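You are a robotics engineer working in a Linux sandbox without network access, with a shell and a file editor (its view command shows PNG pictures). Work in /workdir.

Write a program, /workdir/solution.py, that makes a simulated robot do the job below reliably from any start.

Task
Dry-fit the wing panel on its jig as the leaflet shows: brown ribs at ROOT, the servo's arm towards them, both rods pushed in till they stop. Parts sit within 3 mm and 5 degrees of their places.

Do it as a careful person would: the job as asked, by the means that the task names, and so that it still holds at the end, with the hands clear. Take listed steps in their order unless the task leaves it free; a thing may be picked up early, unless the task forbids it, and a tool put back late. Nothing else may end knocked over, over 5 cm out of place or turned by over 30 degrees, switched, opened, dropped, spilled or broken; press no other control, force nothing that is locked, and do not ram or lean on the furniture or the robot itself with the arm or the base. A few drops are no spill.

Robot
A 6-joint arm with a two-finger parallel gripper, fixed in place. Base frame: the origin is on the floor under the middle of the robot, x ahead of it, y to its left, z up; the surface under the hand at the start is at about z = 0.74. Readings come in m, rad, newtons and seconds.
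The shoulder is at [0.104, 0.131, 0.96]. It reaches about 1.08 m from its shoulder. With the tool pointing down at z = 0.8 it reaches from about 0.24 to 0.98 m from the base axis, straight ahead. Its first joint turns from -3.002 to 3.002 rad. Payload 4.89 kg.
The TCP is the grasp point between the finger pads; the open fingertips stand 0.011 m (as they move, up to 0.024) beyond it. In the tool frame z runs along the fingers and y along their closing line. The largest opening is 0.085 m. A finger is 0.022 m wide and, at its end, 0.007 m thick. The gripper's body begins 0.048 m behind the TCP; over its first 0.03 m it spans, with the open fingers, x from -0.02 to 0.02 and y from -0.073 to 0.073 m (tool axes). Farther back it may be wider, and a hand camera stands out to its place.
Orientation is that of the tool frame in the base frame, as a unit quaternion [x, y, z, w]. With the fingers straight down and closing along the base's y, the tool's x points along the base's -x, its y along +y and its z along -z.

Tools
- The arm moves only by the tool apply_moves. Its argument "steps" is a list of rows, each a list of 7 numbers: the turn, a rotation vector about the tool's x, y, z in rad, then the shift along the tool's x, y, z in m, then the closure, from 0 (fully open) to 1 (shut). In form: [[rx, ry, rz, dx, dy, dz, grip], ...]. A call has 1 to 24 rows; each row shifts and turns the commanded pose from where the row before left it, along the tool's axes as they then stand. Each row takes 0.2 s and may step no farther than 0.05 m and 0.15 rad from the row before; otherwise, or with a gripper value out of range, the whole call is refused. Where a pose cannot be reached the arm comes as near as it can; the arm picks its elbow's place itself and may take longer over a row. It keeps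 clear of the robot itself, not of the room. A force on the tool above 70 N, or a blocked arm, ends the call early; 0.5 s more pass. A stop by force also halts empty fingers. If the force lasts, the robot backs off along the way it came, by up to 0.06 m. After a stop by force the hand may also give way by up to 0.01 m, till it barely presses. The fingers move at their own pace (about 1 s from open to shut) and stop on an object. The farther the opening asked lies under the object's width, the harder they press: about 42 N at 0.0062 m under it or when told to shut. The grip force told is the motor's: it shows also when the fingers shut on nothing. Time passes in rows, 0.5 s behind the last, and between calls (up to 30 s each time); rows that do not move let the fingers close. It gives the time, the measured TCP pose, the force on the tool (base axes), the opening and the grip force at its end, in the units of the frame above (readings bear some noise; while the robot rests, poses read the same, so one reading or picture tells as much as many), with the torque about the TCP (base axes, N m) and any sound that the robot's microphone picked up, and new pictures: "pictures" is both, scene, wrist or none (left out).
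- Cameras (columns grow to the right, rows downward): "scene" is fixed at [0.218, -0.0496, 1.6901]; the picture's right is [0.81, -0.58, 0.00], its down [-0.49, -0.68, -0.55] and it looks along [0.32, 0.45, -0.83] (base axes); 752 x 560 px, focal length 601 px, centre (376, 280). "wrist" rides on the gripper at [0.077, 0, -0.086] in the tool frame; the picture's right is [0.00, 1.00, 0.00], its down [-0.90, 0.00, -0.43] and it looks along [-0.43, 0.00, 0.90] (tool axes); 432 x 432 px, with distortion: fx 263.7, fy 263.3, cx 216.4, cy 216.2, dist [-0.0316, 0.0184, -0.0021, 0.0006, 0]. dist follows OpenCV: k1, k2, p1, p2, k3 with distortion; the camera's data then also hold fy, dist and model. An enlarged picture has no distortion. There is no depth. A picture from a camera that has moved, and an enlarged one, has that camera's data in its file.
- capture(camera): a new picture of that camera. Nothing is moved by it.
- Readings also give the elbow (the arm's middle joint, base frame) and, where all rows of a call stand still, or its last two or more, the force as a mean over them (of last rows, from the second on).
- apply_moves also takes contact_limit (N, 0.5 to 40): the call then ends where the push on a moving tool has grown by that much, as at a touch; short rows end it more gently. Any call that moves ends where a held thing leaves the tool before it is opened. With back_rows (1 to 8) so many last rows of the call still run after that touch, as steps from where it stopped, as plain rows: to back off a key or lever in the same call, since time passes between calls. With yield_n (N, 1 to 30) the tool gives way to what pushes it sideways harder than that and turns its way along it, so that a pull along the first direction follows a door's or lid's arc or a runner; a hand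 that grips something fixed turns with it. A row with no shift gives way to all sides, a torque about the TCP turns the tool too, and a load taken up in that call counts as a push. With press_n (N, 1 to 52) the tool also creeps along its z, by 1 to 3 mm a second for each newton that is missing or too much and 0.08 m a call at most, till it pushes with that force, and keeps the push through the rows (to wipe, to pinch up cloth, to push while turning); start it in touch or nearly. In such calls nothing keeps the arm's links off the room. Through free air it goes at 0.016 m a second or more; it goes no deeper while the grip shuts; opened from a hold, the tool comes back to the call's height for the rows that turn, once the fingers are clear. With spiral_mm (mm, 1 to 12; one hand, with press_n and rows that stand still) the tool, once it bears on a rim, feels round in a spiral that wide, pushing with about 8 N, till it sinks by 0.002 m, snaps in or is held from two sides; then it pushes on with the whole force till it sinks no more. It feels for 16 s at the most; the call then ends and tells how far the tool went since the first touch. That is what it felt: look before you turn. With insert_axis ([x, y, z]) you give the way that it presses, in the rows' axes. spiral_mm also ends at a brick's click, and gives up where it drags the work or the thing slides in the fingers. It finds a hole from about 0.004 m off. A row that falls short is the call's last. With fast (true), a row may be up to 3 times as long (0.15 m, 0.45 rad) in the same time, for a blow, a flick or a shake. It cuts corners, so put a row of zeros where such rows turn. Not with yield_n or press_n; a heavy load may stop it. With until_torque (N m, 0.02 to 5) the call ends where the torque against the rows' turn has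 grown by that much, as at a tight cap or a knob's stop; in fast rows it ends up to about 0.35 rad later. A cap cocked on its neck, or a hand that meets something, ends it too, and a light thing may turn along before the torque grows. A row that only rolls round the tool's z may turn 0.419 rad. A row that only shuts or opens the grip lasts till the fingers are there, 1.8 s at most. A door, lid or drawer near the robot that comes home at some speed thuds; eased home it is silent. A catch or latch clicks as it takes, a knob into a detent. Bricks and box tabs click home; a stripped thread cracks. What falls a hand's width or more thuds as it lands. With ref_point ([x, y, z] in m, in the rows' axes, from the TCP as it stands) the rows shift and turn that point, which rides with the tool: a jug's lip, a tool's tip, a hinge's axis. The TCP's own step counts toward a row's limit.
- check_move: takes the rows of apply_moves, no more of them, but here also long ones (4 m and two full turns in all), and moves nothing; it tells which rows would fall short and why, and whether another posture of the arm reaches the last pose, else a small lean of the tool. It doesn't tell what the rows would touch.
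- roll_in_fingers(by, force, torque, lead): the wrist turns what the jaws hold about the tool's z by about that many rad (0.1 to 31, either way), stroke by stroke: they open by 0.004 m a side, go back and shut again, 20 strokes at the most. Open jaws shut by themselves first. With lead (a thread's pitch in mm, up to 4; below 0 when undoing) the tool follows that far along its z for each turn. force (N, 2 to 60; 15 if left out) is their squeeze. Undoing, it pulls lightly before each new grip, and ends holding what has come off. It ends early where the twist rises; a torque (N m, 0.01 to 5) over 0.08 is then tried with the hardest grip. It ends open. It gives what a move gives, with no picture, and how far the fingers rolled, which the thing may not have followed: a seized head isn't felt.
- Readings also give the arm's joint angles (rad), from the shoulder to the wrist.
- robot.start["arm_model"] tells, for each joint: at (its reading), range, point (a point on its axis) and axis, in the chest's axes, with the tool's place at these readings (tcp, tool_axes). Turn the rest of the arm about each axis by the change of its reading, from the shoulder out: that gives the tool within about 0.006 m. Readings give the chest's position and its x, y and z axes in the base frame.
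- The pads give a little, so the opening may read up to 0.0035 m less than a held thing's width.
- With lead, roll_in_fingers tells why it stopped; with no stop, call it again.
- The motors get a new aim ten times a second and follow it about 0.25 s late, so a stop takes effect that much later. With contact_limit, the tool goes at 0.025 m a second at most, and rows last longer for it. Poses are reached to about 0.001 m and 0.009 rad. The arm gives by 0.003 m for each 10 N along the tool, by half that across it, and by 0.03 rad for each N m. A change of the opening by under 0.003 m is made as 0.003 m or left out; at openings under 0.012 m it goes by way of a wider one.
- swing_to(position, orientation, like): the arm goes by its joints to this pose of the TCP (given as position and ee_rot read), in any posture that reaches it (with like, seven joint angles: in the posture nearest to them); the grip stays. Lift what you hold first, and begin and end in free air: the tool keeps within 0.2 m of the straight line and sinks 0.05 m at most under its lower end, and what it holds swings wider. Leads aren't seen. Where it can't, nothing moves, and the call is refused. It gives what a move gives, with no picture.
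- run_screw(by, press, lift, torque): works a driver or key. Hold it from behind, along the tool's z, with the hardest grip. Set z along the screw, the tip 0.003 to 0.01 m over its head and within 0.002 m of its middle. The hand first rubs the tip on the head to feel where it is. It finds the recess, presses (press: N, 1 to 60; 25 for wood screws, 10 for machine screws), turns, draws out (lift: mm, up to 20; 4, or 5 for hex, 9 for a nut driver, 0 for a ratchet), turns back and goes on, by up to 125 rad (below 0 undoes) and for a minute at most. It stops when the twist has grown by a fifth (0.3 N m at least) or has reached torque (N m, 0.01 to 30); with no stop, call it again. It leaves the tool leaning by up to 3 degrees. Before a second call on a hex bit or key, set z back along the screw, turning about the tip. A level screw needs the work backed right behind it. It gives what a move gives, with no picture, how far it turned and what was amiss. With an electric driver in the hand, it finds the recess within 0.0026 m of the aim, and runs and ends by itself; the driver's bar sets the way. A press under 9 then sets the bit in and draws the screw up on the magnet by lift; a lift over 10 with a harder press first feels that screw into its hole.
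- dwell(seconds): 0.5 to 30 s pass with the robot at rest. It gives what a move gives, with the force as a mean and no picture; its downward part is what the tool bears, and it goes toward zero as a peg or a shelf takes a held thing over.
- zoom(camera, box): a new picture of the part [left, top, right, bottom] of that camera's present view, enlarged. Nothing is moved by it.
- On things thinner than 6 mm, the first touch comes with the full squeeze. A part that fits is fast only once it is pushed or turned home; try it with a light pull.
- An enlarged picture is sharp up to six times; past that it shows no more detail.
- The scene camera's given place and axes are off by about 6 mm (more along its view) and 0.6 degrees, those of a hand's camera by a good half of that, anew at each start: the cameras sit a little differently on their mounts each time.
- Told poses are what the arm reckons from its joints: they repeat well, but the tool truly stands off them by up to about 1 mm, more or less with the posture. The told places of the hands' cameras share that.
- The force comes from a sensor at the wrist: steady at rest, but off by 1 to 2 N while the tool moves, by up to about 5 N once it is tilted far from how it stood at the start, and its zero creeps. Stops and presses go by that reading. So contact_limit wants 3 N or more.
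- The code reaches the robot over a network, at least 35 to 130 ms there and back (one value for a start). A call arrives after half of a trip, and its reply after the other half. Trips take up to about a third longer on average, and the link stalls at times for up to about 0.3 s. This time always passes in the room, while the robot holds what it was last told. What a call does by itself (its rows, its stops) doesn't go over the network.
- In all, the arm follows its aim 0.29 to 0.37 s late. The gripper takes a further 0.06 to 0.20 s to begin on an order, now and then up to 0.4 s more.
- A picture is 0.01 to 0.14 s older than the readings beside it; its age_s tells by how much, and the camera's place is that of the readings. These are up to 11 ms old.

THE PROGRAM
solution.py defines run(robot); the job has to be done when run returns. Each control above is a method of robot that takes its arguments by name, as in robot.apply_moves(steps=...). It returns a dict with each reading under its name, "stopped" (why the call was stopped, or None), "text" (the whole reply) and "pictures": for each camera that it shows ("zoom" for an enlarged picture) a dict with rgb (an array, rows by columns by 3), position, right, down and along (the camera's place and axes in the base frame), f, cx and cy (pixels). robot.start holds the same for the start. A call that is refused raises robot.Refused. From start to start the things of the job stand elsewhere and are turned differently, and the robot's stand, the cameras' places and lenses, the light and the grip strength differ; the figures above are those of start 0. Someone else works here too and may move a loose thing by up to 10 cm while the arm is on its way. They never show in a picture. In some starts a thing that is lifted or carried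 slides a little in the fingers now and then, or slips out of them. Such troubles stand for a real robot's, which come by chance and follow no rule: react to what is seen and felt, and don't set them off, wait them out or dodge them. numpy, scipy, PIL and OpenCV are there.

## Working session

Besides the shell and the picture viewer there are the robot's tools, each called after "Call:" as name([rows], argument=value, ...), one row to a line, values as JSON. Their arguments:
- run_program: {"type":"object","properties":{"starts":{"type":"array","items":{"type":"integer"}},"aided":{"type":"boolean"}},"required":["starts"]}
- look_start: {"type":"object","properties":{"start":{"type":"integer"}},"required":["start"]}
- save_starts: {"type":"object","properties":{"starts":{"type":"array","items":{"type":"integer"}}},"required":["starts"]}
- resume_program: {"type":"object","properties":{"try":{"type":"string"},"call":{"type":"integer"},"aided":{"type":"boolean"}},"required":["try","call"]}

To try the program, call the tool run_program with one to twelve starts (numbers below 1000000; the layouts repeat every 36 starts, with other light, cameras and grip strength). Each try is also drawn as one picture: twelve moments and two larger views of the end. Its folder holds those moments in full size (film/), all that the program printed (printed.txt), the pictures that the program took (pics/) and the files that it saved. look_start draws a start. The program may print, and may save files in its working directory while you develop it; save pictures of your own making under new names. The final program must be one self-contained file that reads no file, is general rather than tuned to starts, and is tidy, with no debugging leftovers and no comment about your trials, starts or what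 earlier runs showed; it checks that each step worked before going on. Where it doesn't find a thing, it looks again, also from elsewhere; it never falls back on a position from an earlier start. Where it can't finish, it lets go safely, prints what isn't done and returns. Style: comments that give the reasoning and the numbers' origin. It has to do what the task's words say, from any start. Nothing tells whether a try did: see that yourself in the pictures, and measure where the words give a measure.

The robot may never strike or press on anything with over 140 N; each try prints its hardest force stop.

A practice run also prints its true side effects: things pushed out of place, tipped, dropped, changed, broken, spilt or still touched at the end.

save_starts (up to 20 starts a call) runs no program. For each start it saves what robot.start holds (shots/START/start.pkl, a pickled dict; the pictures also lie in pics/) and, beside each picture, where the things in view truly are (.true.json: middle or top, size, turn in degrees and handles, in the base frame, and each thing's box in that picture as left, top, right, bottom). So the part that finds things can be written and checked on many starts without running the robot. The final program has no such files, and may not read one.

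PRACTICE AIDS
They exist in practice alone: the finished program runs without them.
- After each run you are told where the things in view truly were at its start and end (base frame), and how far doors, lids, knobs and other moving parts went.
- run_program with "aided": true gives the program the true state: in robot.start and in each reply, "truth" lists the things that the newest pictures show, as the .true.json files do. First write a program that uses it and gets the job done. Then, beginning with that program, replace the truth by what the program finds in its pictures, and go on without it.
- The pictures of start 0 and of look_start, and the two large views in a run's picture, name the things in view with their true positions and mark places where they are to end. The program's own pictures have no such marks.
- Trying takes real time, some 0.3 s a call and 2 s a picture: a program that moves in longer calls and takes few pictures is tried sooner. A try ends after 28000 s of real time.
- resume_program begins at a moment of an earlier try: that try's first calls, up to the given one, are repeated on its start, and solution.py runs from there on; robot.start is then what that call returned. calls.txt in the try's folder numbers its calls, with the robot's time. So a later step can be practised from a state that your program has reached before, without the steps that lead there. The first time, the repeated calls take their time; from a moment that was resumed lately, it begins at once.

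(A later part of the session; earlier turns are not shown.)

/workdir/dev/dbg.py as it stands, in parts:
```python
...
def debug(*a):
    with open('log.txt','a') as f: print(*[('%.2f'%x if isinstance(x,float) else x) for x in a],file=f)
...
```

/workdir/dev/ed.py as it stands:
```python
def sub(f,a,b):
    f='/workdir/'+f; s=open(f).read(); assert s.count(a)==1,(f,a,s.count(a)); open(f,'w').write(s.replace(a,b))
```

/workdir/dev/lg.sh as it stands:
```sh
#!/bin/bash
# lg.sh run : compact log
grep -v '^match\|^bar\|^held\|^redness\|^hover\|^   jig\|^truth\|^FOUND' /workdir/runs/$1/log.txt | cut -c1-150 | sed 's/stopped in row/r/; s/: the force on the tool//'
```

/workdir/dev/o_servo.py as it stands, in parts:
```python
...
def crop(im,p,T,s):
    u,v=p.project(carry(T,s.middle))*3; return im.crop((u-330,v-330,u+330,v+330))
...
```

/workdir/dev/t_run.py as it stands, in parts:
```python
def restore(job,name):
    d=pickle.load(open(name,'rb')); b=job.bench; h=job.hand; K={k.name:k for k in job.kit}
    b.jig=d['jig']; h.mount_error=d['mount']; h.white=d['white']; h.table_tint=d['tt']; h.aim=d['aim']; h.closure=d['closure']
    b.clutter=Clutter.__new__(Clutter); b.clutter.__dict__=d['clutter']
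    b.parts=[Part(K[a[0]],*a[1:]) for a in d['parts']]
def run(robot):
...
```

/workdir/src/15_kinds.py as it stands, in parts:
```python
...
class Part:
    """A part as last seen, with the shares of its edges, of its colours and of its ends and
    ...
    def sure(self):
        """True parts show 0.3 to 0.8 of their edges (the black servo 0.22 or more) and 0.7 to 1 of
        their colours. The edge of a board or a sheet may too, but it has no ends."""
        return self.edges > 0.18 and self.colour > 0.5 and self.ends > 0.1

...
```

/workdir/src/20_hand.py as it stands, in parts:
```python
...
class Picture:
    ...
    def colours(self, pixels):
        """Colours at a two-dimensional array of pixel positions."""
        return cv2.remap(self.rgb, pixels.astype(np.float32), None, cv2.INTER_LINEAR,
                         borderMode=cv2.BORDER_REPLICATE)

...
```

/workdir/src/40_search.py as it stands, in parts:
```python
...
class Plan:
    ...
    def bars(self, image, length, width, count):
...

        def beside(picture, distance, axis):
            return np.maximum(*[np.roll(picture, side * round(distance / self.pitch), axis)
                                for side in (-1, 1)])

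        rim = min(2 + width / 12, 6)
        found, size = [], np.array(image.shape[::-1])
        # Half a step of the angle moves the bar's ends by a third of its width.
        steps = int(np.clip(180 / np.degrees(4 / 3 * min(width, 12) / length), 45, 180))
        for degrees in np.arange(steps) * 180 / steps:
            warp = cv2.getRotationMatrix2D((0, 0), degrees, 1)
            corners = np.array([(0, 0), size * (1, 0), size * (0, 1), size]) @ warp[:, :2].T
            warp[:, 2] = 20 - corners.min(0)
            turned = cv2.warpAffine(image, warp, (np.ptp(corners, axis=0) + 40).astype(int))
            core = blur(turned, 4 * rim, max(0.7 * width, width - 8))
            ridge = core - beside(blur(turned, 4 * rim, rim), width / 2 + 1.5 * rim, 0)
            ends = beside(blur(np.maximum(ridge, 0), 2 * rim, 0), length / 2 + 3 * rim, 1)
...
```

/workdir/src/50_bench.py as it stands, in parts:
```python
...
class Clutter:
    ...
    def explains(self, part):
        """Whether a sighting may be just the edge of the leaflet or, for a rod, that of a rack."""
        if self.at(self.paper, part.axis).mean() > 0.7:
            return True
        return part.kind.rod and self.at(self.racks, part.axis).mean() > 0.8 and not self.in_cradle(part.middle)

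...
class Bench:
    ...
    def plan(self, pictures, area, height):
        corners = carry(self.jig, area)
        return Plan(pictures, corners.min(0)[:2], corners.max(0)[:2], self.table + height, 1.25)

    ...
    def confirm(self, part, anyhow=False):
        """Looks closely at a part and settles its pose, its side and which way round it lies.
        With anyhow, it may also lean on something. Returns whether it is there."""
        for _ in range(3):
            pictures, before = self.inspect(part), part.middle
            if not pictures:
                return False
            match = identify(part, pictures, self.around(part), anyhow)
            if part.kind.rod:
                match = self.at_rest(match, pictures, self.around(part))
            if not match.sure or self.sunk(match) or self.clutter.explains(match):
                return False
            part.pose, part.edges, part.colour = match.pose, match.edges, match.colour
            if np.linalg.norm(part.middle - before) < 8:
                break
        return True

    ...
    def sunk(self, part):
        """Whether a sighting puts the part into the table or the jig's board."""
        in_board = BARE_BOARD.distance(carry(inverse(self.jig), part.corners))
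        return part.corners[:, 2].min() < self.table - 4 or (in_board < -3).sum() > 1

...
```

```bash
cd /workdir; cat > /tmp/e1.py <<'E'
import sys; sys.path.insert(0,'dev')
from ed import sub
sub('dev/t_run.py',"Part(K[a[0]],*a[1:])","Part(K[a[0]],*a[1:4],0.5,a[4])")
sub('src/15_kinds.py','''        their colours. The edge of a board or a sheet may too, but it has no ends."""
        return self.edges > 0.18 and self.colour > 0.5 and self.ends > 0.1''','''        their colours."""
        return self.edges > 0.18 and self.colour > 0.5''')
sub('src/50_bench.py','''            if not match.sure or self.sunk(match) or self.clutter.explains(match):
                return False''','''            # The edge of a board or a sheet may pass for a long part, but it has no ends.
            if not match.sure or match.ends < 0.1 or self.sunk(match) or self.clutter.explains(match):
                debug("refused", match.middle, match.edges, match.colour, match.ends)
                return False''')
sub('src/40_search.py','''        steps = int(np.clip(180 / np.degrees(4 / 3 * min(width, 12) / length), 45, 180))''','''        steps = int(np.clip(180 / np.degrees(4 / 3 * min(width, 12) / length), 60, 180))''')
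E
python3 /tmp/e1.py; dev/build.sh dev/dbg.py dev/t_run.py; ls runs | tail; cat dev/o_search.py; cat dev/mont.py
```

```text
023_start38
023_start42
023_start53
024_start42
025_start37
025_start38
025_start42
025_start53
026_start42
027_start42
from off import *
if sys.argv[1]=='v': solution.debug=print
for s in map(int,sys.argv[2:]):
    h=Hand(FakeRobot()); pics=[load(f,h) for f in sorted(glob.glob(f'/workdir/runs/010_start{s}/pics/*zoom.png'))]
    tr=truth(s); tp=[T for k,T,t in tr if k.name=='tip plate'][0]
    J=shift(tp[0,3]+6,tp[1,3]-292,758)
    J,sc=fit(JIG,[],J,pics,(4,4,3,.5,.5,.7)); J,sc=fit_jig(J,pics,(1.5,.3),mount_spread=(1,.3)); print(to_vector(J),sc)
    h.white=np.array({0:[212,197.6,172],1:[181,172,152],8:[176,169,148],17:[162,158,143.5]}[s])
    t0=time.time(); plan=Plan(pics,J[:2,3]+(-290,-560),J[:2,3]+(400,480),756,1.25)
    F=search([k for k in KIT.values() for _ in k.places],pics,plan,740,[]); print(len(F),time.time()-t0)
    for p in sorted(F,key=lambda p:p.kind.name):
        c=[(np.linalg.norm(carry(T,k.solid.middle)-p.middle),T) for k,T,t in tr if k is p.kind]
        e=to_vector(inverse(min(c,key=lambda a:a[0])[1])@p.pose)*[1,1,1,57,57,57] if c else (p.middle,heading(p.pose))
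        print('  %-20s %.2f %.2f'%(p.kind.name,p.edges,p.colour),e)
import sys,glob
from PIL import Image
# usage: mont.py out cols size files...
out,cols,size=sys.argv[1],int(sys.argv[2]),int(sys.argv[3]);fs=sys.argv[4:]
ims=[Image.open(f).convert('RGB') for f in fs]
ims=[im.resize((size,int(size*im.height/im.width)),Image.LANCZOS) if size else im for im in ims]
w=max(i.width for i in ims);h=max(i.height for i in ims)
M=Image.new('RGB',(w*cols,h*((len(ims)+cols-1)//cols)))
for k,im in enumerate(ims): M.paste(im,(k%cols*w,k//cols*h))
M.save(out)
```

Call:
run_program(starts=[37,42], aided=true)

```text
start 37: the program ran to its end; ended at 1536 s after 1035 calls; force stops 0; side effects: none; picture: runs/028_start37/film.png
truly, at the start (base frame, m): tip plate middle [0.619, 0.421, 0.766], turned -90.0 degrees; pale rib middle [0.619, 0.566, 0.762], turned -90.0 degrees; pale rib middle [0.619, 0.537, 0.762], turned -90.0 degrees; pale rib middle [0.619, 0.479, 0.762], turned -90.0 degrees; pale rib middle [0.619, 0.45, 0.762], turned -90.0 degrees; root rib middle [0.619, 0.508, 0.762], turned -90.0 degrees; root rib middle [0.619, 0.392, 0.762], turned -90.0 degrees; slotted spar middle [0.603, -0.072, 0.747], turned 2.0 degrees; slotted spar middle [0.694, -0.133, 0.759], turned 0.0 degrees; leading edge strip middle [0.694, -0.164, 0.76], turned 0.0 degrees; trailing edge strip middle [0.694, -0.195, 0.758], turned 0.0 degrees; top spar middle [0.694, -0.226, 0.755], turned 0.0 degrees; top spar middle [0.613, -0.304, 0.743], turned 161.0 degrees; wing joiner rod middle [0.767, 0.025, 0.764], turned -90.0 degrees; locating rod middle [0.801, 0.025, 0.763], turned -90.0 degrees; servo mount middle [0.789, 0.2, 0.758], turned -90.0 degrees
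truly, at the end (base frame, m): tip plate middle [0.625, 0.284, 0.776], turned -90.0 degrees; pale rib middle [0.626, 0.24, 0.772], turned -90.0 degrees; pale rib middle [0.626, 0.196, 0.772], turned -90.0 degrees; pale rib middle [0.626, 0.152, 0.772], turned -90.0 degrees; pale rib middle [0.626, 0.108, 0.772], turned -90.0 degrees; pale rib middle [0.626, 0.064, 0.772], turned -90.0 degrees; root rib middle [0.626, 0.021, 0.772], turned -90.0 degrees; root rib middle [0.626, -0.024, 0.772], turned -90.0 degrees; slotted spar middle [0.593, 0.13, 0.765], turned 90.0 degrees; slotted spar middle [0.653, 0.13, 0.765], turned 90.0 degrees; leading edge strip middle [0.548, 0.13, 0.766], turned -90.0 degrees; trailing edge strip middle [0.702, 0.13, 0.764], turned -90.0 degrees; top spar middle [0.593, 0.126, 0.782], turned -90.0 degrees; top spar middle [0.653, 0.126, 0.777], turned 90.0 degrees; wing joiner rod middle [0.608, -0.003, 0.77], turned 90.0 degrees; locating rod middle [0.671, -0.002, 0.767], turned -90.0 degrees
Trying again: the pale rib will not go into its place.
Trying again: the fingers shut on nothing at the black rod.
Trying again: the black rod will not go through the holes.
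Trying again: the black rod will not go through the holes.

start 42: the program ran to its end; ended at 1762 s after 1124 calls; force stops 14, the hardest at 123 N; side effects: none; picture: runs/028_start42/film.png
truly, at the start (base frame, m): tip plate middle [0.569, 0.672, 0.766], turned -90.0 degrees; pale rib middle [0.569, 0.817, 0.762], turned -90.0 degrees; pale rib middle [0.569, 0.788, 0.762], turned -90.0 degrees; pale rib middle [0.569, 0.73, 0.762], turned -90.0 degrees; pale rib middle [0.569, 0.701, 0.762], turned -90.0 degrees; pale rib middle [0.569, 0.614, 0.762], turned -90.0 degrees; root rib middle [0.569, 0.759, 0.762], turned -90.0 degrees; root rib middle [0.569, 0.643, 0.762], turned -90.0 degrees; slotted spar middle [0.644, 0.172, 0.747], turned 1.0 degrees; slotted spar middle [0.64, 0.129, 0.759], turned -1.0 degrees; leading edge strip middle [0.644, 0.086, 0.76], turned 0.0 degrees; trailing edge strip middle [0.644, 0.055, 0.758], turned 0.0 degrees; top spar middle [0.644, 0.024, 0.755], turned 0.0 degrees; top spar middle [0.799, -0.033, 0.743], turned 2.0 degrees; wing joiner rod middle [0.717, 0.275, 0.764], turned -90.0 degrees; locating rod middle [0.751, 0.275, 0.763], turned -90.0 degrees
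truly, at the end (base frame, m): tip plate middle [0.569, 0.672, 0.766], turned -90.0 degrees; pale rib middle [0.569, 0.817, 0.762], turned -90.0 degrees; pale rib middle [0.569, 0.788, 0.762], turned -90.0 degrees; pale rib middle [0.569, 0.73, 0.762], turned -90.0 degrees; pale rib middle [0.569, 0.701, 0.762], turned -90.0 degrees; pale rib middle [0.569, 0.614, 0.762], turned -90.0 degrees; root rib middle [0.569, 0.759, 0.762], turned -90.0 degrees; root rib middle [0.569, 0.643, 0.762], turned -90.0 degrees; slotted spar middle [0.543, 0.38, 0.765], turned 90.0 degrees; slotted spar middle [0.603, 0.381, 0.765], turned 90.0 degrees; leading edge strip middle [0.242, 0.381, 0.747], turned 89.0 degrees; trailing edge strip middle [0.644, 0.055, 0.758], turned 0.0 degrees; top spar middle [0.644, 0.024, 0.755], turned 0.0 degrees; top spar middle [0.799, -0.033, 0.743], turned 2.0 degrees; receiver battery middle [0.747, -0.22, 0.754], turned -96.0 degrees; standard servo middle [0.674, -0.135, 0.763], turned -86.0 degrees
the stop); the commanded pose is now the measured one).
Trying again: the arm was stopped on its way (out of reach).
Trying again: the arm was stopped on its way (out of reach).
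Trying again: the arm was stopped on its way (out of reach).
Trying again: the arm was stopped on its way (stopped in row 7: the force on the tool passed its limit at 74 N (the readings are from after the stop); the commanded pose is now the measured one).
Trying again: the arm was stopped on its way (stopped in row 5: the force on the tool passed its limit at 97 N (the readings are from after the stop); the commanded pose is now the measured one).
Trying again: the arm was stopped on its way (stopped in row 7: the force on the tool passed its limit at 90 N (the readings are from after the stop); the commanded pose is now the measured one).
Trying again: the arm was stopped on its way (stopped in row 7: the force on the tool passed its limit at 78 N (the readings are from after the stop); the commanded pose is now the measured one).
Trying again: the arm was stopped on its way (stopped in row 5: the force on the tool passed its limit at 84 N (the readings are from after the stop); the commanded pose is now the measured one).
Trying again: the arm was stopped on its way (out of reach).
Trying again: the arm was stopped on its way (stopped in row 7: the force on the tool passed its limit at 72 N (the readings are from after the stop); the commanded pose is now the measured one).
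Trying again: the arm was stopped on its way (stopped in row 7: the force on the tool passed its limit at 79 N (the readings are from after the stop); the commanded pose is now the measured one).
Trying again: the arm was stopped on its way (stopped in row 5: the force on the tool passed its limit at 76 N (the readings are from after the stop); the commanded pose is now the measured one).
Trying again: the arm was stopped on its way (stopped in row 5: the force on the tool passed its limit at 123 N (the readings are from after the stop); the commanded pose is now the measured one).
Trying again: the arm was stopped on its way (stopped in row 7: the force on the tool passed its limit at 99 N (the readings are from after the stop); the commanded pose is now the measured one).
Trying again: the arm was stopped on its way (stopped in row 5: the force on the tool passed its limit at 74 N (the readings are from after the stop); the commanded pose is now the measured one).
the leading edge strip could not be fitted
```

```bash
cd /workdir; dev/lg.sh 028_start37 | grep -v '^plan\|^grip' | tail -120; echo; dev/lg.sh 028_start42 | head -90
```

```text
down 4 0.39
seen 92 [-31.6  -0.1   6.9] h90 tilt 0 0.52 0.9400941 mis 0.4 TRUE slotted  [-0.58  0.17  0.28] yaw 90.0 tilt 0
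===== slotted spar 92 105.75
seen 98 [  68.6 -263.     1.1] h0 tilt 0 0.57 0.9143966 mis 426.9 TRUE slotted  [-0.51 -0.15 -0.01] yaw 0.0 tilt 0
down 4 0.05
seen 125 [27.9  0.1  7.2] h90 tilt 0 0.58 0.9511301 mis 0.2 TRUE slotted  [-0.17 -0.19 -0.13] yaw 90.0 tilt 0
===== leading edge strip 125 136.64
seen 131 [  68.5 -293.7    1.7] h0 tilt 0 0.46 0.94935024 mis 457.8 TRUE leading  [-0.45 -0.4   0.42] yaw 0.0 tilt 0
down 4 0.05
seen 160 [-76.9   0.3   8.1] h-89 tilt 0 0.36 0.9742413 mis 0.4 TRUE leading  [-0.37 -0.13  0.11] yaw -90.0 tilt 0
===== trailing edge strip 160 167.68
seen 166 [  68.4 -325.    -0.2] h-179 tilt 0 0.59 0.9859617 mis 489.1 TRUE trailing [-0.37 -0.19  0.35] yaw 0.0 tilt 0
down 4 0.08
seen 193 [77.6 -0.3  5.7] h90 tilt 0 0.30 0.9493017 mis 0.3 TRUE trailing [-0.82  0.12  0.31] yaw -90.0 tilt 0
===== servo tray 193 196.14
seen 197 [164.1  69.8   0.4] h0 tilt 0 0.48 0.9913995 mis 166.1 TRUE servo mo [-0.17 -0.13 -0.61] yaw -90.0 tilt 0
down 4 4.63
down 10 4.57
down 4 0.44
seen 240 [-2.  -0.  14.6] h0 tilt 0 0.42 0.9878508 mis 0.4 TRUE servo mo [-0.27  0.04 -0.5 ] yaw -90.0 tilt 0
===== servo 240 232.68
seen 244 [157.  170.3  -6.1] h-26 tilt 1 0.26 0.9457989 mis 179.7 TRUE root rib [-162.9    91.36    9.82] yaw -90.0 tilt 0
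down 4 0.98
seen 269 [-2.3 -0.5 26. ] h-89 tilt 0 0.28 0.7590993 mis 1.3 TRUE servo mo [  0.08   0.56 -11.93] yaw -90.0 tilt 0
===== brown rib 269 257.90
seen 274 [ -5.4 262.8   3.7] h0 tilt 0 0.55 0.93283206 mis 416.9 TRUE root rib [-0.21 -0.82  0.2 ] yaw -90.0 tilt 0
down 4 0.21
seen 302 [   0.7 -154.1   13.9] h0 tilt 0 0.46 0.9413897 mis 0.4 TRUE root rib [-0.28  0.12  0.31] yaw -90.0 tilt 0
===== brown rib 302 290.05
seen 308 [ -4.9 378.5   3.9] h0 tilt 0 0.56 0.9714241 mis 488.5 TRUE root rib [-0.47 -0.49 -0.  ] yaw -90.0 tilt 0
down 4 0.74
seen 334 [   0.8 -110.    14. ] h0 tilt 0 0.48 0.91788745 mis 0.3 TRUE root rib [-0.29 -0.01  0.09] yaw -90.0 tilt 0
===== pale rib 334 322.17
seen 340 [ -5.5 233.7   3.7] h0 tilt 0 0.54 0.90404135 mis 299.7 TRUE pale rib [-0.18 -0.71  0.29] yaw -90.0 tilt 0
down 4 -0.25
seen 368 [  0.4 -65.9  13.8] h0 tilt 0 0.46 0.9101915 mis 0.2 TRUE pale rib [ 0.27 -0.08  0.27] yaw -90.0 tilt 0
===== pale rib 368 351.54
seen 374 [ -5.2 320.7   3.6] h0 tilt 0 0.50 0.923517 mis 342.7 TRUE pale rib [-0.31 -0.64  0.31] yaw -90.0 tilt 0
down 4 0.28
seen 402 [  0.2 -22.5  13.5] h0 tilt 0 0.48 0.90291494 mis 0.7 TRUE pale rib [-0.44  0.52  0.58] yaw -90.0 tilt 0
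===== pale rib 402 388.38
seen 408 [ -5.1 349.6   3.7] h0 tilt 0 0.57 0.93388 mis 327.7 TRUE pale rib [-0.31 -0.61  0.22] yaw -90.0 tilt 0
down 4 0.80
seen 440 [ 0.9 22.2 13.9] h0 tilt 0 0.44 0.9295155 mis 0.4 TRUE pale rib [-1.04 -0.17  0.19] yaw -90.0 tilt 0
===== pale rib 440 428.74
seen 445 [ -5.  407.6   3.4] h0 tilt 0 0.53 0.9412697 mis 341.6 TRUE pale rib [-0.29 -0.59  0.5 ] yaw -90.0 tilt 0
down 4 13.89
down 4 13.19
down 4 12.51
down 4 12.45
down 4 11.77
down 4 10.55
MISHAP the pale rib will not go into its place
seen 526 [-164.2   -0.7   -3.9] h90 tilt 0 0.51 0.9397559 mis 240.1 TRUE pale rib [-0.07  0.15  0.22] yaw 0.0 tilt 0
down 4 0.52
seen 552 [ 0.8 66.  14. ] h0 tilt 0 0.46 0.9604722 mis 0.3 TRUE pale rib [0.1  0.03 0.07] yaw -90.0 tilt 0
===== pale rib 552 539.47
seen 558 [ -5.  436.6   4.1] h0 tilt 0 0.52 0.9288224 mis 326.7 TRUE pale rib [-0.19 -0.59 -0.26] yaw -90.0 tilt 0
down 4 0.58
seen 586 [  0.4 110.4  13.4] h0 tilt 0 0.44 0.9567251 mis 0.7 TRUE pale rib [-0.35 -0.34  0.58] yaw -90.0 tilt 0
===== tip plate 586 574.59
seen 591 [ -5.2 291.6   8. ] h0 tilt 0 0.58 0.731291 mis 137.7 TRUE tip plat [-0.36 -0.55 -0.04] yaw -90.0 tilt 0
down 4 0.45
seen 623 [  0.7 154.4  17.5] h0 tilt 0 0.54 0.6923069 mis 0.6 TRUE tip plat [-0.58 -0.33  0.51] yaw -90.0 tilt 0
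===== top spar 623 606.35
seen 630 [  68.4 -355.8   -2.9] h0 tilt 6 0.60 0.931633 mis 506.8 TRUE top spar [-0.45 -0.32  0.06] yaw 0.0 tilt 0
down 4 0.76
seen 661 [-31.3  -5.1  24.3] h-89 tilt 4 0.59 0.90904427 mis 0.7 TRUE top spar [-0.96  0.17 -0.15] yaw -90.0 tilt 0
===== top spar 661 639.45
seen 673 [ -13.1 -433.5  -14.5] h160 tilt 5 0.55 0.9177718 mis 533.3 TRUE top spar [-0.22 -0.45 -0.14] yaw 161.0 tilt 0
down 4 0.22
seen 700 [28.6 -4.6 19. ] h90 tilt 2 0.58 0.9104675 mis 0.7 TRUE top spar [-0.78 -0.44  0.03] yaw 90.0 tilt 0
===== black rod 700 672.46
seen 704 [ 138.9 -101.7   13.5] h90 tilt 1 0.28 0.8392961 mis 156.9 TRUE wing joi [ 2.67 -3.64 -7.6 ] yaw -90.0 tilt 7
MISHAP the fingers shut on nothing at the black rod
refused [764.26  29.75 771.7 ] 0.24 0.812943 0.08
try [ 807.5  -147.52  785.63] 0.53 0.9751297
refused [ 808.66 -160.9   794.04] 0.15 0.7403083 0.19
try [764.25  25.52 765.31] 0.31 0.9038569
seen 736 [ 142.8 -104.7    5.8] h90 tilt 0 0.29 0.9526535 mis 160.9 TRUE wing joi [-1.25 -0.6   0.09] yaw -90.0 tilt 14
SLID -4.08
thread r 11 [-0.1 -2.6 -0.3] 10.04
thread r 10 [-1.  -1.8  0.6] 9.67
thread r 10 [-0.7 -3.1 -0.1] 9.69
thread r 10 [-1.2 -2.3  0.3] 9.74
thread r 10 [-1.5 -2.5 -0.4] 9.66
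thread r 10 [-1.  -1.8  0.2] 10.22
thread r 10 [-1.2 -2.9 -0.5] 9.88
thread r 10 [-1.3 -2.5  0.3] 10.20
MISHAP the black rod will not go through the holes
seen 812 [-164.3    0.8  -13.8] h90 tilt 0 0.38 0.9326396 mis 146.6 TRUE wing joi [ 0.07 -0.45  0.13] yaw -90.0 tilt 9
SLID -3.99
thread r 10 [-1.1 -2.4  0.5] 9.99
thread r 10 [-0.7 -2.2 -0.1] 9.49
thread r 10 [-1.8 -2.7  0. ] 10.28
thread r 10 [-1.8 -2.   0.8] 9.59
thread r 10 [-1.8 -2.5 -0.1] 9.76
thread r 10 [-1.1 -2.4 -0.3] 10.01
thread r 11 [-1.  -1.8  0.3] 10.14
thread r 10 [-0.9 -2.1 -0.1] 9.57
MISHAP the black rod will not go through the holes
seen 892 [-165.1   -0.1  -13.7] h90 tilt 0 0.36 0.9154906 mis 147.4 TRUE wing joi [-0.14 -0.46  0.08] yaw -90.0 tilt 9
SLID -4.28
thread r 10 [-1.2 -2.6  0. ] 9.51
thread r 10 [-1.4 -2.7  0.1] 9.05
thread r 10 [-0.7 -2.1  0.4] 9.24
thread r 10 [-1.4 -2.5  0. ] 9.11
thread r 10 [-0.9 -2.2 -0.5] 9.10
thread r 10 [-1.2 -2.4 -0.2] 9.34
thread r 10 [-0.7 -2.6  0.8] 9.54
thread None [-1.3 -0.4  0.3] 69.17
push r 16 [-0.8 -2.3 -0.2] [ -17.08 -207.63   31.72]
seen 986 [ -17.4 -131.8   11.7] h-89 tilt 1 0.46 0.79800713 mis 1.7 TRUE wing joi [-0.12 -0.13  0.52] yaw 90.0 tilt 9
===== steel rod 986 964.97
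seen 990 [ 176.4 -105.6    4.8] h90 tilt 0 0.31 0.8806492 mis 131.4 TRUE locating [-0.84  0.17  0.09] yaw -90.0 tilt 7
thread None [-1.4 -0.1 -0.2] 68.81
push r 16 [-0.6 -2.1  0. ] [  45.31 -207.98   28.63]
seen 1022 [  45.5 -130.6    8.6] h90 tilt 0 0.39 0.638914 mis 2.4 TRUE locating [-0.06 -1.49  0.44] yaw -90.0 tilt 9
push r 12 [-1.1 -1.8 -0.3] [  45.41 -207.78   27.83]
seen 1032 [  45.7 -130.8    8.7] h-89 tilt 0 0.36 0.64381576 mis 2.2 TRUE locating [-0.2  -1.26  0.4 ] yaw -90.0 tilt 8

jig [574.16 378.85 756.75  -0.     0.    -0.  ] 0.70
calibrate [574.61 379.72 757.71  -0.     0.    -0.  ] 0.80 [-0.29 -1.61 -0.87 -5.5   2.69 -0.96]
white [171.84 163.65 140.58] [171.84 163.19 139.69] [-0.32 -0.05 -0.63]
===== slotted spar 55 63.92
seen 62 [  69.1 -207.8  -11.3] h0 tilt 0 0.56 0.7675827 mis 369.7 TRUE slotted  [0.5  0.14 0.5 ] yaw 1.0 tilt 0
plan [643.5  171.86 769.38   0.     0.     0.67] 1.49 16.03 4.03
grip None 4.10 4.03 33.60 [0.3 0.2 1. ] [0.01 0.15 0.22]
down 4 0.28
seen 87 [-32.3   0.2   6.8] h89 tilt 0 0.60 0.92355657 mis 0.5 TRUE slotted  [0.66 0.04 0.42] yaw 90.0 tilt 0
===== slotted spar 87 103.11
seen 93 [  65.7 -251.1    0.6] h179 tilt 0 0.62 0.8834698 mis 412.6 TRUE slotted  [-0.01  0.47  0.47] yaw -1.0 tilt 0
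plan [640.01 128.53 781.41   0.     0.    -0.92] 1.48 16.03 4.03
grip None 4.10 4.03 33.30 [-0.5  0.3  0.3] [ 0.42 -0.79  0.47]
down 4 1.55
seen 128 [27.9 -0.2  7. ] h-89 tilt 0 0.58 0.8896979 mis 0.3 TRUE slotted  [0.47 0.46 0.28] yaw 90.0 tilt 0
===== leading edge strip 128 141.41
seen 134 [  69.6 -294.     2. ] h0 tilt 0 0.51 0.9744772 mis 458.1 TRUE leading  [0.06 0.33 0.09] yaw 0.0 tilt 0
plan [643.94  85.66 777.41   0.     0.    -0.02] 5.74 19.03 14.03
grip None 13.90 14.03 37.40 [ 0.1 -0.2  0.5] [-0.39 -0.35  0.44]
MISHAP the leading edge strip is not between the fingers
try [625.66 147.89 756.38] 0.35 0.9315109
seen 167 [  51.1 -230.8   -1.9] h-15 tilt 89 0.60 0.97855276 mis inf TRUE leading  [0.55 0.11 0.03] yaw -16.0 tilt 90
plan [624.5  149.15 773.69  -0.44  -3.14 -15.76] 0.35 28.03 16.03
grip None 14.80 16.03 37.00 [-0.1 -0.1  1. ] [-0.1  -0.65  1.15]
seen 199 [-232.8    2.2  -11.3] h80 tilt 90 0.53 0.99450564 mis inf TRUE leading  [0.25 0.82 0.29] yaw 80.0 tilt 90
plan [341.75 382.18 764.46   0.     0.    79.65] 0.46 28.03 16.03
grip None 14.80 16.03 36.70 [-0.1  0.3  1.3] [-0.05 -0.28  0.23]
seen 225 [-232.5   -0.2  -11.4] h89 tilt 90 0.54 0.99394214 mis inf TRUE leading  [-0.07  0.28  0.39] yaw 90.0 tilt 90
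plan [342.07 379.72 764.36   0.     0.    89.  ] 0.51 28.03 16.03
grip None 14.80 16.03 36.30 [-0.3  0.1  1.7] [ 0.52 -0.07  0.57]
seen 251 [-232.4   -0.2  -11.3] h89 tilt 90 0.57 0.9950849 mis inf TRUE leading  [-0.24  0.21  0.27] yaw 90.0 tilt 90
plan [342.24 379.79 764.48   0.     0.    89.38] 0.51 28.03 16.03
grip None 14.80 16.03 36.60 [-0.1  0.4  2.3] [ 0.26 -0.45 -0.  ]
seen 277 [-232.2   -0.8  -11.4] h89 tilt 91 0.54 0.9948641 mis inf TRUE leading  [ 0.6  -0.11  0.36] yaw 90.0 tilt 90
plan [342.4  379.11 764.39   0.     0.    89.45] 0.51 28.03 16.03
grip None 15.10 16.03 36.90 [0.2 0.2 0.9] [-0.16  0.2  -0.64]
refused [356.02 429.21 747.23] 0.06 0.1910331 0.02
try [340.68 378.99 747.18] 0.37 0.9001988
seen 319 [-235.    -0.4  -11.3] h89 tilt 90 0.56 0.9945723 mis inf TRUE leading  [0.38 0.45 0.29] yaw 90.0 tilt 90
plan [339.62 379.55 764.47   0.     0.    89.41] 0.51 28.03 16.03
MISHAP the leading edge strip is no longer where it was
refused [339.58 429.54 746.65] 0.00 0.0056941793 0.00
try [972.19  84.01 789.23] 0.18 0.5861875
MISHAP the arm was stopped on its way (r 7 passed its limit at 80 N (the readings are from after the stop); the co
refused [339.82 379.53 746.69] 0.00 0.0063134246 0.00
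try [990.71  10.94 766.49] 0.15 0.4793267
MISHAP the arm was stopped on its way (r 5 passed its limit at 76 N (the readings are from after the stop); the co
refused [339.61 429.5  747.65] 0.00 0.0054964228 0.00
try [987.42  12.46 770.53] 0.15 0.5048768
MISHAP the arm was stopped on its way (r 5 passed its limit at 92 N (the readings are from after the stop); the co
MISHAP the arm was stopped on its way (out of reach)
refused [339.85 379.63 746.72] 0.00 0.0063378876 0.00
try [985.26 878.72 767.18] 0.11 0.74173886
try [990.85  10.99 766.39] 0.16 0.48560524
MISHAP the arm was stopped on its way (out of reach)
MISHAP the arm was stopped on its way (out of reach)
refused [339.55 429.49 747.66] 0.00 0.005506383 0.00
try [972.92  74.34 788.67] 0.18 0.7290984
MISHAP the arm was stopped on its way (r 7 passed its limit at 74 N (the readings are from after the stop); the co
refused [339.46 329.55 747.56] 0.00 0.0065638055 0.00
try [990.86  11.58 766.26] 0.15 0.483214
MISHAP the arm was stopped on its way (r 5 passed its limit at 97 N (the readings are from after the stop); the co
refused [339.54 429.66 746.65] 0.00 0.00558192 0.00
try [971.8   74.56 789.89] 0.18 0.71412116
MISHAP the arm was stopped on its way (r 7 passed its limit at 90 N (the readings are from after the stop); the co
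refused [339.37 379.55 746.72] 0.00 0.006381698 0.00
try [973.06  74.02 788.32] 0.18 0.71421915
MISHAP the arm was stopped on its way (r 7 passed its limit at 78 N (the readings are from after the stop); the co
refused [339.58 379.67 746.74] 0.00 0.006169003 0.00
try [980.12 886.11 764.4 ] 0.13 0.59002584
try [987.53   9.39 770.6 ] 0.14 0.47675014
MISHAP the arm was stopped on its way (r 5 passed its limit at 84 N (the readings are from after the stop); the co
MISHAP the arm was stopped on its way (out of reach)
refused [339.68 429.57 747.63] 0.00 0.0053417436 0.00
try [973.06  72.8  788.55] 0.18 0.7590862
MISHAP the arm was stopped on its way (r 7 passed its limit at 72 N (the readings are from after the stop); the co
refused [339.89 429.59 747.64] 0.00 0.005679474 0.00
try [973.21  74.42 788.19] 0.19 0.70909554
MISHAP the arm was stopped on its way (r 7 passed its limit at 79 N (the readings are from after the stop); the co
refused [339.61 379.51 746.7 ] 0.00 0.0063554854 0.00
try [984.74 882.08 767.59] 0.10 0.73831123
try [986.53   8.91 771.49] 0.14 0.50038147
MISHAP the arm was stopped on its way (r 5 passed its limit at 76 N (the readings are from after the stop); the co
refused [339.41 379.65 746.73] 0.00 0.006319141 0.00
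try [985.36 878.12 767.37] 0.10 0.74089736
try [987.33   9.36 770.58] 0.14 0.48214117
MISHAP the arm was stopped on its way (r 5 passed its limit at 123 N (the readings are from after the stop); the c
refused [339.64 329.56 747.54] 0.00 0.006624828 0.00
try [971.53  74.1  790.11] 0.18 0.73091215
MISHAP the arm was stopped on its way (r 7 passed its limit at 99 N (the readings are from after the stop); the co
```

View /workdir/runs/028_start37/film.png

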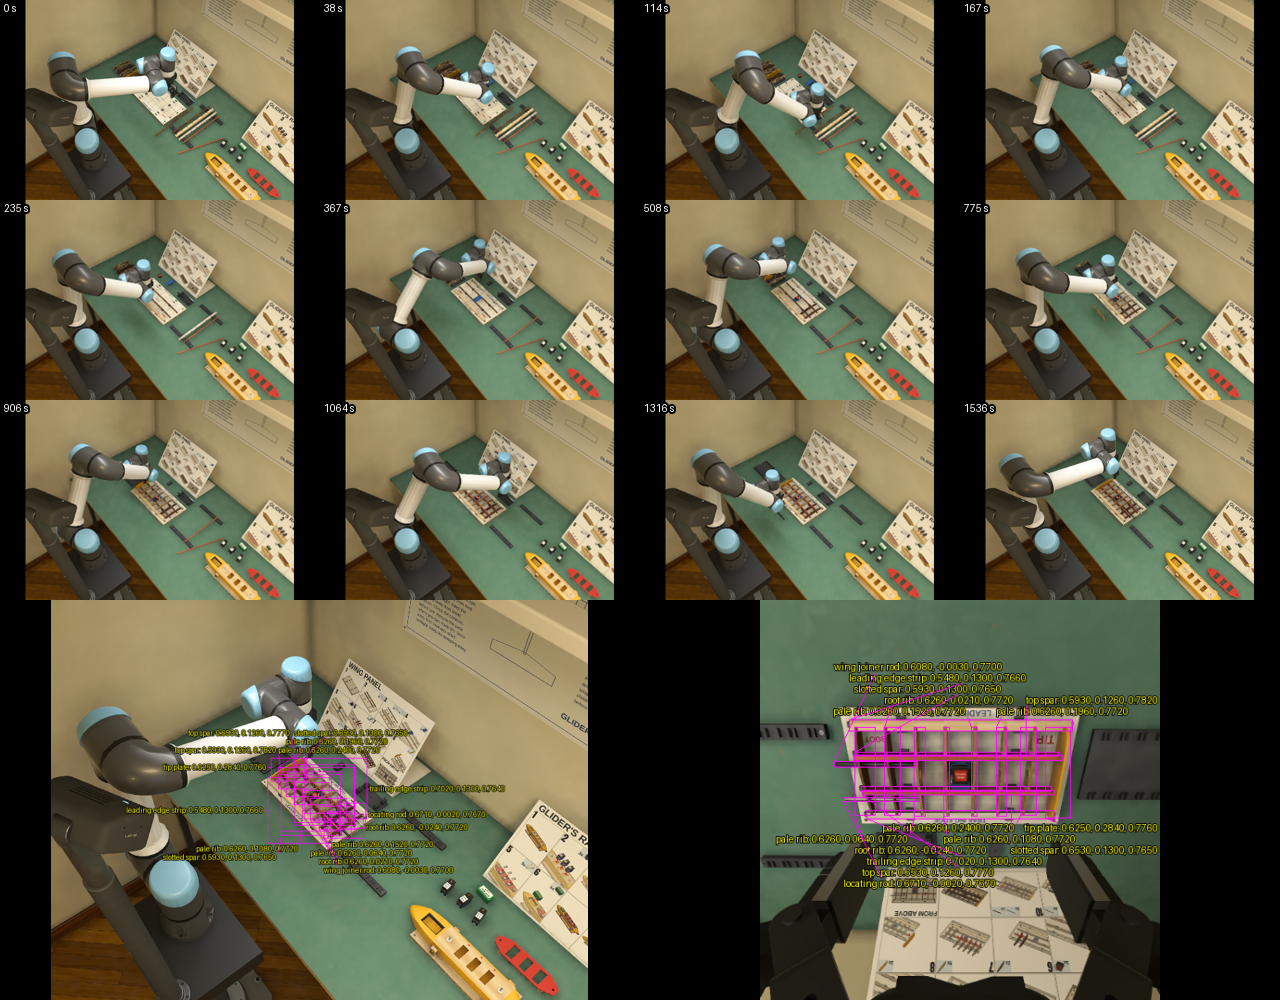

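View /workdir/runs/028_start42/film.png

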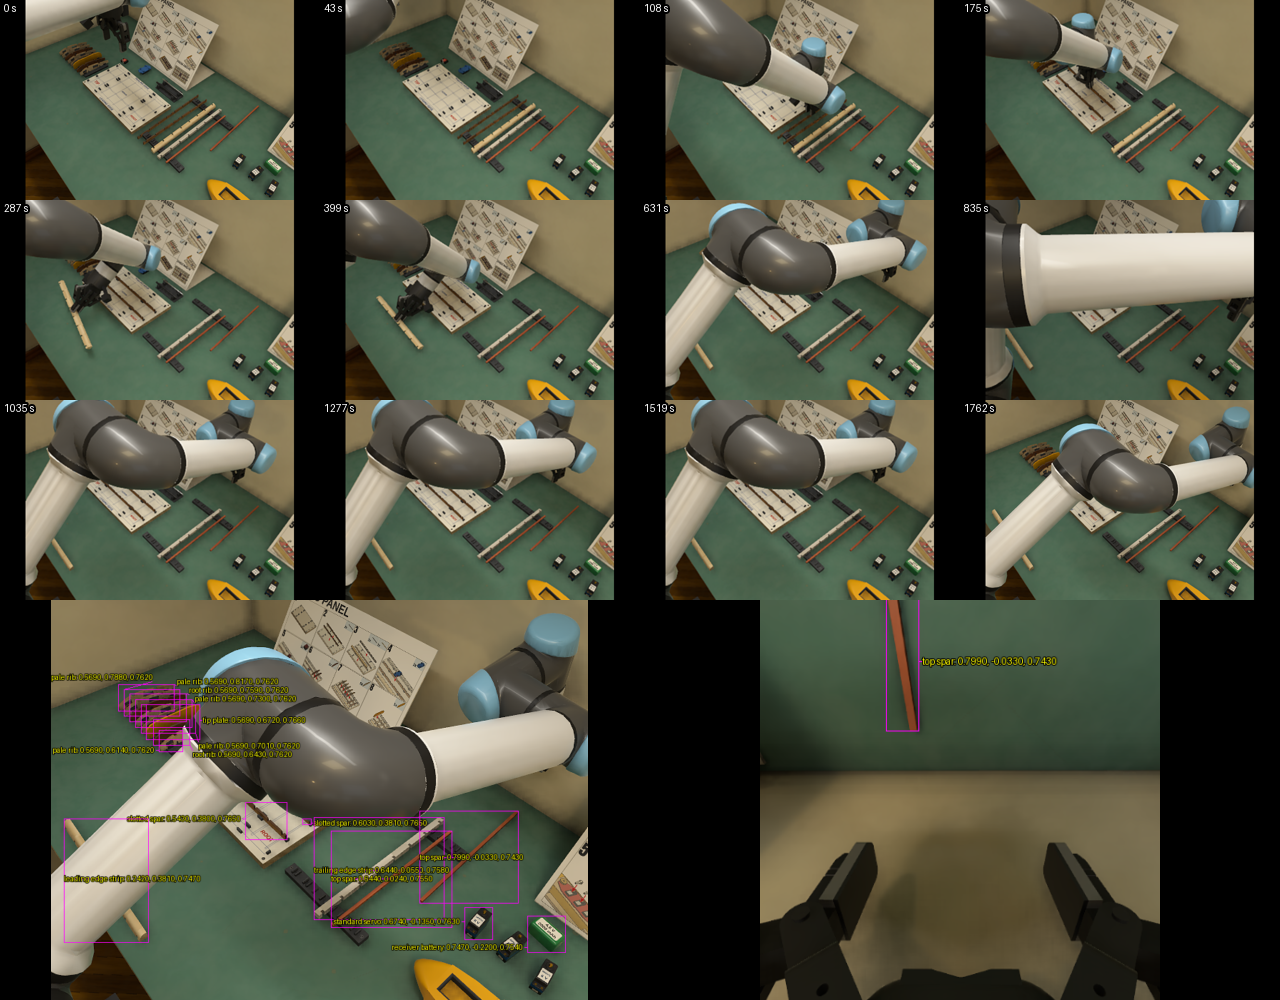

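```bash
cd /workdir; grep -n 'stopped' runs/028_start42/moves.txt | cut -c1-210 | sed -n '1,14p'; awk '$1>=176 && $1<=200' runs/028_start42/moves.txt | cut -c1-170; awk '$1>=325 && $1<=380' runs/028_start42/moves.txt | cut -c1-170
```

```text
31:77 apply_moves 16 {'contact_limit': 4} t=126.6 [542.6 380.3 788. ] gap 4.1 F [ 0.1 -0.3  1.1] T [ 0.14 -0.01 -0.02] stopped in row 14: the force on the tool changed by as much as was asked; the commanded pos
53:118 apply_moves 16 {'contact_limit': 4} t=184.6 [602.8 380.1 788. ] gap 4.1 F [0.5 0.6 0.5] T [ 0.08 -0.02  0.02] stopped in row 14: the force on the tool changed by as much as was asked; the commanded pose 
67:143 apply_moves 16 {} t=226.1 [590.2 193.5 810.2] gap 0.0 F [ 0.  -0.7  0.1] T [ 0.11 -0.02 -0.02] stopped in row 7: the held thing left the tool; the commanded pose is now the measured one
86:178 apply_moves 24 {'contact_limit': 4} t=293.3 [371.4 380.5 767. ] gap 13.9 F [1.2 0.7 4.4] T [-0.33 -0.02 -0.05] stopped in row 17: the force on the tool changed by as much as was asked; the commanded pose
104:210 apply_moves 24 {'contact_limit': 4} t=349.3 [369.9 380.  765.8] gap 14.8 F [1.3 0.2 3.5] T [ 0.02 -0.17 -0.03] stopped in row 19: the force on the tool changed by as much as was asked; the commanded pos
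120:236 apply_moves 24 {'contact_limit': 4} t=399.1 [370.  379.6 765.7] gap 14.8 F [1.3 0.1 3.2] T [ 0.03 -0.13 -0.02] stopped in row 19: the force on the tool changed by as much as was asked; the commanded pos
136:262 apply_moves 24 {'contact_limit': 4} t=449.2 [369.6 379.1 765.7] gap 14.8 F [1.8 0.4 3.6] T [ 0.05 -0.13 -0.02] stopped in row 19: the force on the tool changed by as much as was asked; the commanded pos
152:288 apply_moves 24 {'contact_limit': 4} t=499.7 [369.1 380.1 765.7] gap 14.8 F [1.8 0.5 3.5] T [ 0.02 -0.11 -0.01] stopped in row 19: the force on the tool changed by as much as was asked; the commanded pos
189:376 apply_moves 8 {} t=634.9 [985.6  82.8 918.3] gap 85.2 F [-3.5  0.6  1.3] T [0.04 0.09 0.01] stopped in row 7: the force on the tool passed its limit at 80 N (the readings are from after the stop); the c
210:429 apply_moves 8 {} t=715.9 [964.8  12.4 860.2] gap 85.2 F [ 0.7  0.  -0.2] T [ 0.    0.09 -0.02] stopped in row 5: the force on the tool passed its limit at 76 N (the readings are from after the stop); th
231:482 apply_moves 8 {} t=796.4 [971.6  14.4 879.5] gap 85.2 F [-8.1 -0.5  0.9] T [ 0.18 -0.78  0.  ] stopped in row 5: the force on the tool passed its limit at 92 N (the readings are from after the stop); th
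276:589 apply_moves 8 {} t=958.7 [985.6  72.9 920.1] gap 85.7 F [-3.5 -1.   2.4] T [ 0.02  0.12 -0.01] stopped in row 7: the force on the tool passed its limit at 74 N (the readings are from after the stop); th
297:642 apply_moves 8 {} t=1038.6 [968.4  12.4 877.8] gap 85.2 F [ 1.2 -0.6  3.7] T [0.1  0.24 0.02] stopped in row 5: the force on the tool passed its limit at 97 N (the readings are from after the stop); the 
318:695 apply_moves 8 {} t=1118.4 [985.3  74.3 920. ] gap 85.2 F [-4.3 -0.1 -1.8] T [-0.06  0.2   0.04] stopped in row 7: the force on the tool passed its limit at 90 N (the readings are from after the stop); t
176 apply_moves 20 {} t=286.6 [370.2 380.3 819.7] gap 13.9 F [1.6 0.  2.2] T [ 0.03 -0.12 -0.03] 
177 apply_moves 9 {'contact_limit': 6} t=289.2 [370.9 380.8 788.6] gap 13.9 F [1.7 0.4 2.6] T [ 0.02 -0.14  0.02] 
178 apply_moves 24 {'contact_limit': 4} t=293.3 [371.4 380.5 767. ] gap 13.9 F [1.2 0.7 4.4] T [-0.33 -0.02 -0.05] stopped in row 17: the force on the tool changed by as 
179 apply_moves 2 {} t=294.8 [371.2 380.4 767.9] gap 19.2 F [0.7 0.  4.3] T [-0.01 -0.09 -0.02] 
180 apply_moves 7 {} t=297.0 [371.5 380.  812.4] gap 19.6 F [1.3 0.6 2. ] T [-0.01 -0.11  0.02] 
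181 apply_moves 20 {} t=301.9 [334.  380.2 855.7] gap 19.6 F [ 0.6 -0.4  0.1] T [ 0.07  0.07 -0.02] 
182 apply_moves 2 {} t=303.9 [334.  380.2 855.7] gap 85.2 F [ 0.3 -0.4  0.1] T [ 0.07  0.03 -0.02] 
185 apply_moves 9 {} t=306.8 [454.4 378.7 879.4] gap 85.2 F [-0.2 -0.4  0.2] T [ 0.05 -0.04 -0.02] 
188 apply_moves 9 {} t=310.6 [328.3 429.4 847.6] gap 85.2 F [ 0.2 -0.1  0. ] T [ 0.03  0.01 -0.02] 
191 apply_moves 9 {} t=313.5 [446.9 408.5 870.3] gap 85.2 F [-0.8  0.1  0. ] T [ 0.   -0.13 -0.01] 
194 apply_moves 9 {} t=318.3 [320.4 385.7 846.4] gap 85.2 F [ 0.3 -0.1  0.5] T [0.02 0.03 0.  ] 
197 apply_moves 9 {} t=321.2 [438.9 365.2 869.9] gap 85.2 F [-0.3 -0.4  0. ] T [ 0.05 -0.07 -0.02] 
200 apply_moves 2 {} t=324.7 [438.9 365.2 869.9] gap 27.5 F [-0.5 -0.4  0. ] T [ 0.05 -0.08 -0.02] 
325 apply_moves 2 {} t=561.4 [318.  379.7 846.5] gap 85.2 F [ 0.4 -0.5  0.2] T [ 0.1   0.05 -0.01] 
328 apply_moves 9 {} t=564.2 [438.8 378.7 869.5] gap 85.2 F [-0.2 -0.2 -0.5] T [ 0.05 -0.05 -0.03] 
331 apply_moves 2 {} t=566.6 [438.7 378.7 869.6] gap 85.2 F [-0.2 -0.3 -0.5] T [ 0.06 -0.05 -0.03] 
332 apply_moves 17 {} t=570.9 [ 607.4  543.6 1082. ] gap 85.2 F [ 0.2 -0.5 -0.7] T [ 0.07  0.02 -0.02] 
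335 apply_moves 8 {} t=573.5 [ 623.9  429.2 1082.1] gap 85.2 F [-0.2  0.2 -0.4] T [-0.01 -0.04 -0.02] 
338 apply_moves 8 {} t=576.2 [ 640.4  314.2 1082.3] gap 85.2 F [0.5 0.2 0.1] T [-0.03  0.05 -0.04] 
341 apply_moves 8 {} t=578.9 [ 657.   199.9 1083.4] gap 85.2 F [ 0.  -0.1 -0.2] T [ 0.03  0.   -0.03] 
344 apply_moves 8 {} t=581.6 [ 659.7   85.8 1083.3] gap 85.2 F [ 0.5  0.  -0.2] T [ 0.    0.06 -0.01] 
347 apply_moves 2 {} t=586.5 [ 659.7   85.9 1083.3] gap 85.2 F [0.5 0.1 0. ] T [ 0.    0.07 -0.01] 
348 apply_moves 12 {} t=589.7 [ 659.  -180.5 1083.2] gap 85.2 F [ 0.7  0.5 -0.3] T [-0.03  0.1  -0.02] 
351 apply_moves 9 {} t=592.6 [ 659.3  -48.9 1083. ] gap 85.2 F [-0.3 -0.9  0. ] T [ 0.15 -0.06 -0.02] 
354 apply_moves 9 {} t=595.5 [ 659.6   83.  1083.4] gap 85.2 F [ 0.2 -0.6 -0.2] T [ 0.1   0.01 -0.01] 
357 apply_moves 9 {} t=598.3 [ 654.2  213.9 1082.1] gap 85.2 F [ 0.4 -0.9 -0.3] T [ 0.13  0.05 -0.04] 
360 apply_moves 9 {} t=601.2 [ 635.2  346.  1082.7] gap 85.2 F [ 0.4 -0.9  0.1] T [ 0.12  0.03 -0.01] 
363 apply_moves 9 {} t=604.1 [ 616.7  477.2 1083.5] gap 85.2 F [ 0.8 -0.5 -0.3] T [ 0.08  0.12 -0.04] 
366 apply_moves 9 {} t=607.0 [ 602.3  614.1 1078.2] gap 85.2 F [ 0.8 -0.6 -0.3] T [0.1  0.08 0.  ] 
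369 apply_moves 9 {} t=609.9 [ 607.4  758.3 1064.6] gap 85.2 F [ 0.8 -1.1 -0.3] T [0.17 0.07 0.07] 
372 apply_moves 24 {} t=630.8 [893.   83.8 885.4] gap 85.2 F [ 0.3  0.2 -0.2] T [-0.01  0.01 -0.03] 
373 apply_moves 4 {} t=632.4 [942.7  83.5 885.1] gap 85.2 F [ 0.  -0.5 -0.2] T [ 0.08 -0.01 -0.02] 
376 apply_moves 8 {} t=634.9 [985.6  82.8 918.3] gap 85.2 F [-3.5  0.6  1.3] T [0.04 0.09 0.01] stopped in row 7: the force on the tool passed its limit at 80 N (the read
377 apply_moves 2 {} t=636.1 [984.1  82.7 916.2] gap 85.2 F [ 1.5 -0.5 -0.1] T [0.07 0.15 0.02] 
378 apply_moves 24 {} t=641.8 [316.8 379.5 845.4] gap 85.2 F [ 0.5 -0.6  0.1] T [0.1  0.07 0.  ] 
```

```bash
cd /workdir; python3 - <<'E'
import glob
from PIL import Image
fs=[sorted(glob.glob('runs/*_start%d/plan.png'%s))[-1] for s in (37,42,38,53)]
ims=[Image.open(f) for f in fs]; ims=[im.crop((0,0,im.width//2,im.height)) for im in ims]
print([i.size for i in ims],fs)
M=Image.new('RGB',(sum(i.width for i in ims),max(i.height for i in ims)))
x=0
for i in ims: M.paste(i,(x,0)); x+=i.width
M.resize((M.width*3//4,M.height*3//4)).save('/tmp/m1.png')
E
python3 dev/mont.py /tmp/m2.png 3 500 $(ls shots/{1,2,3,4,6,9}/pics/*scene.png)
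```

```text
[(554, 842), (553, 841), (553, 841), (553, 841)] ['runs/028_start37/plan.png', 'runs/028_start42/plan.png', 'runs/025_start38/plan.png', 'runs/025_start53/plan.png']
```

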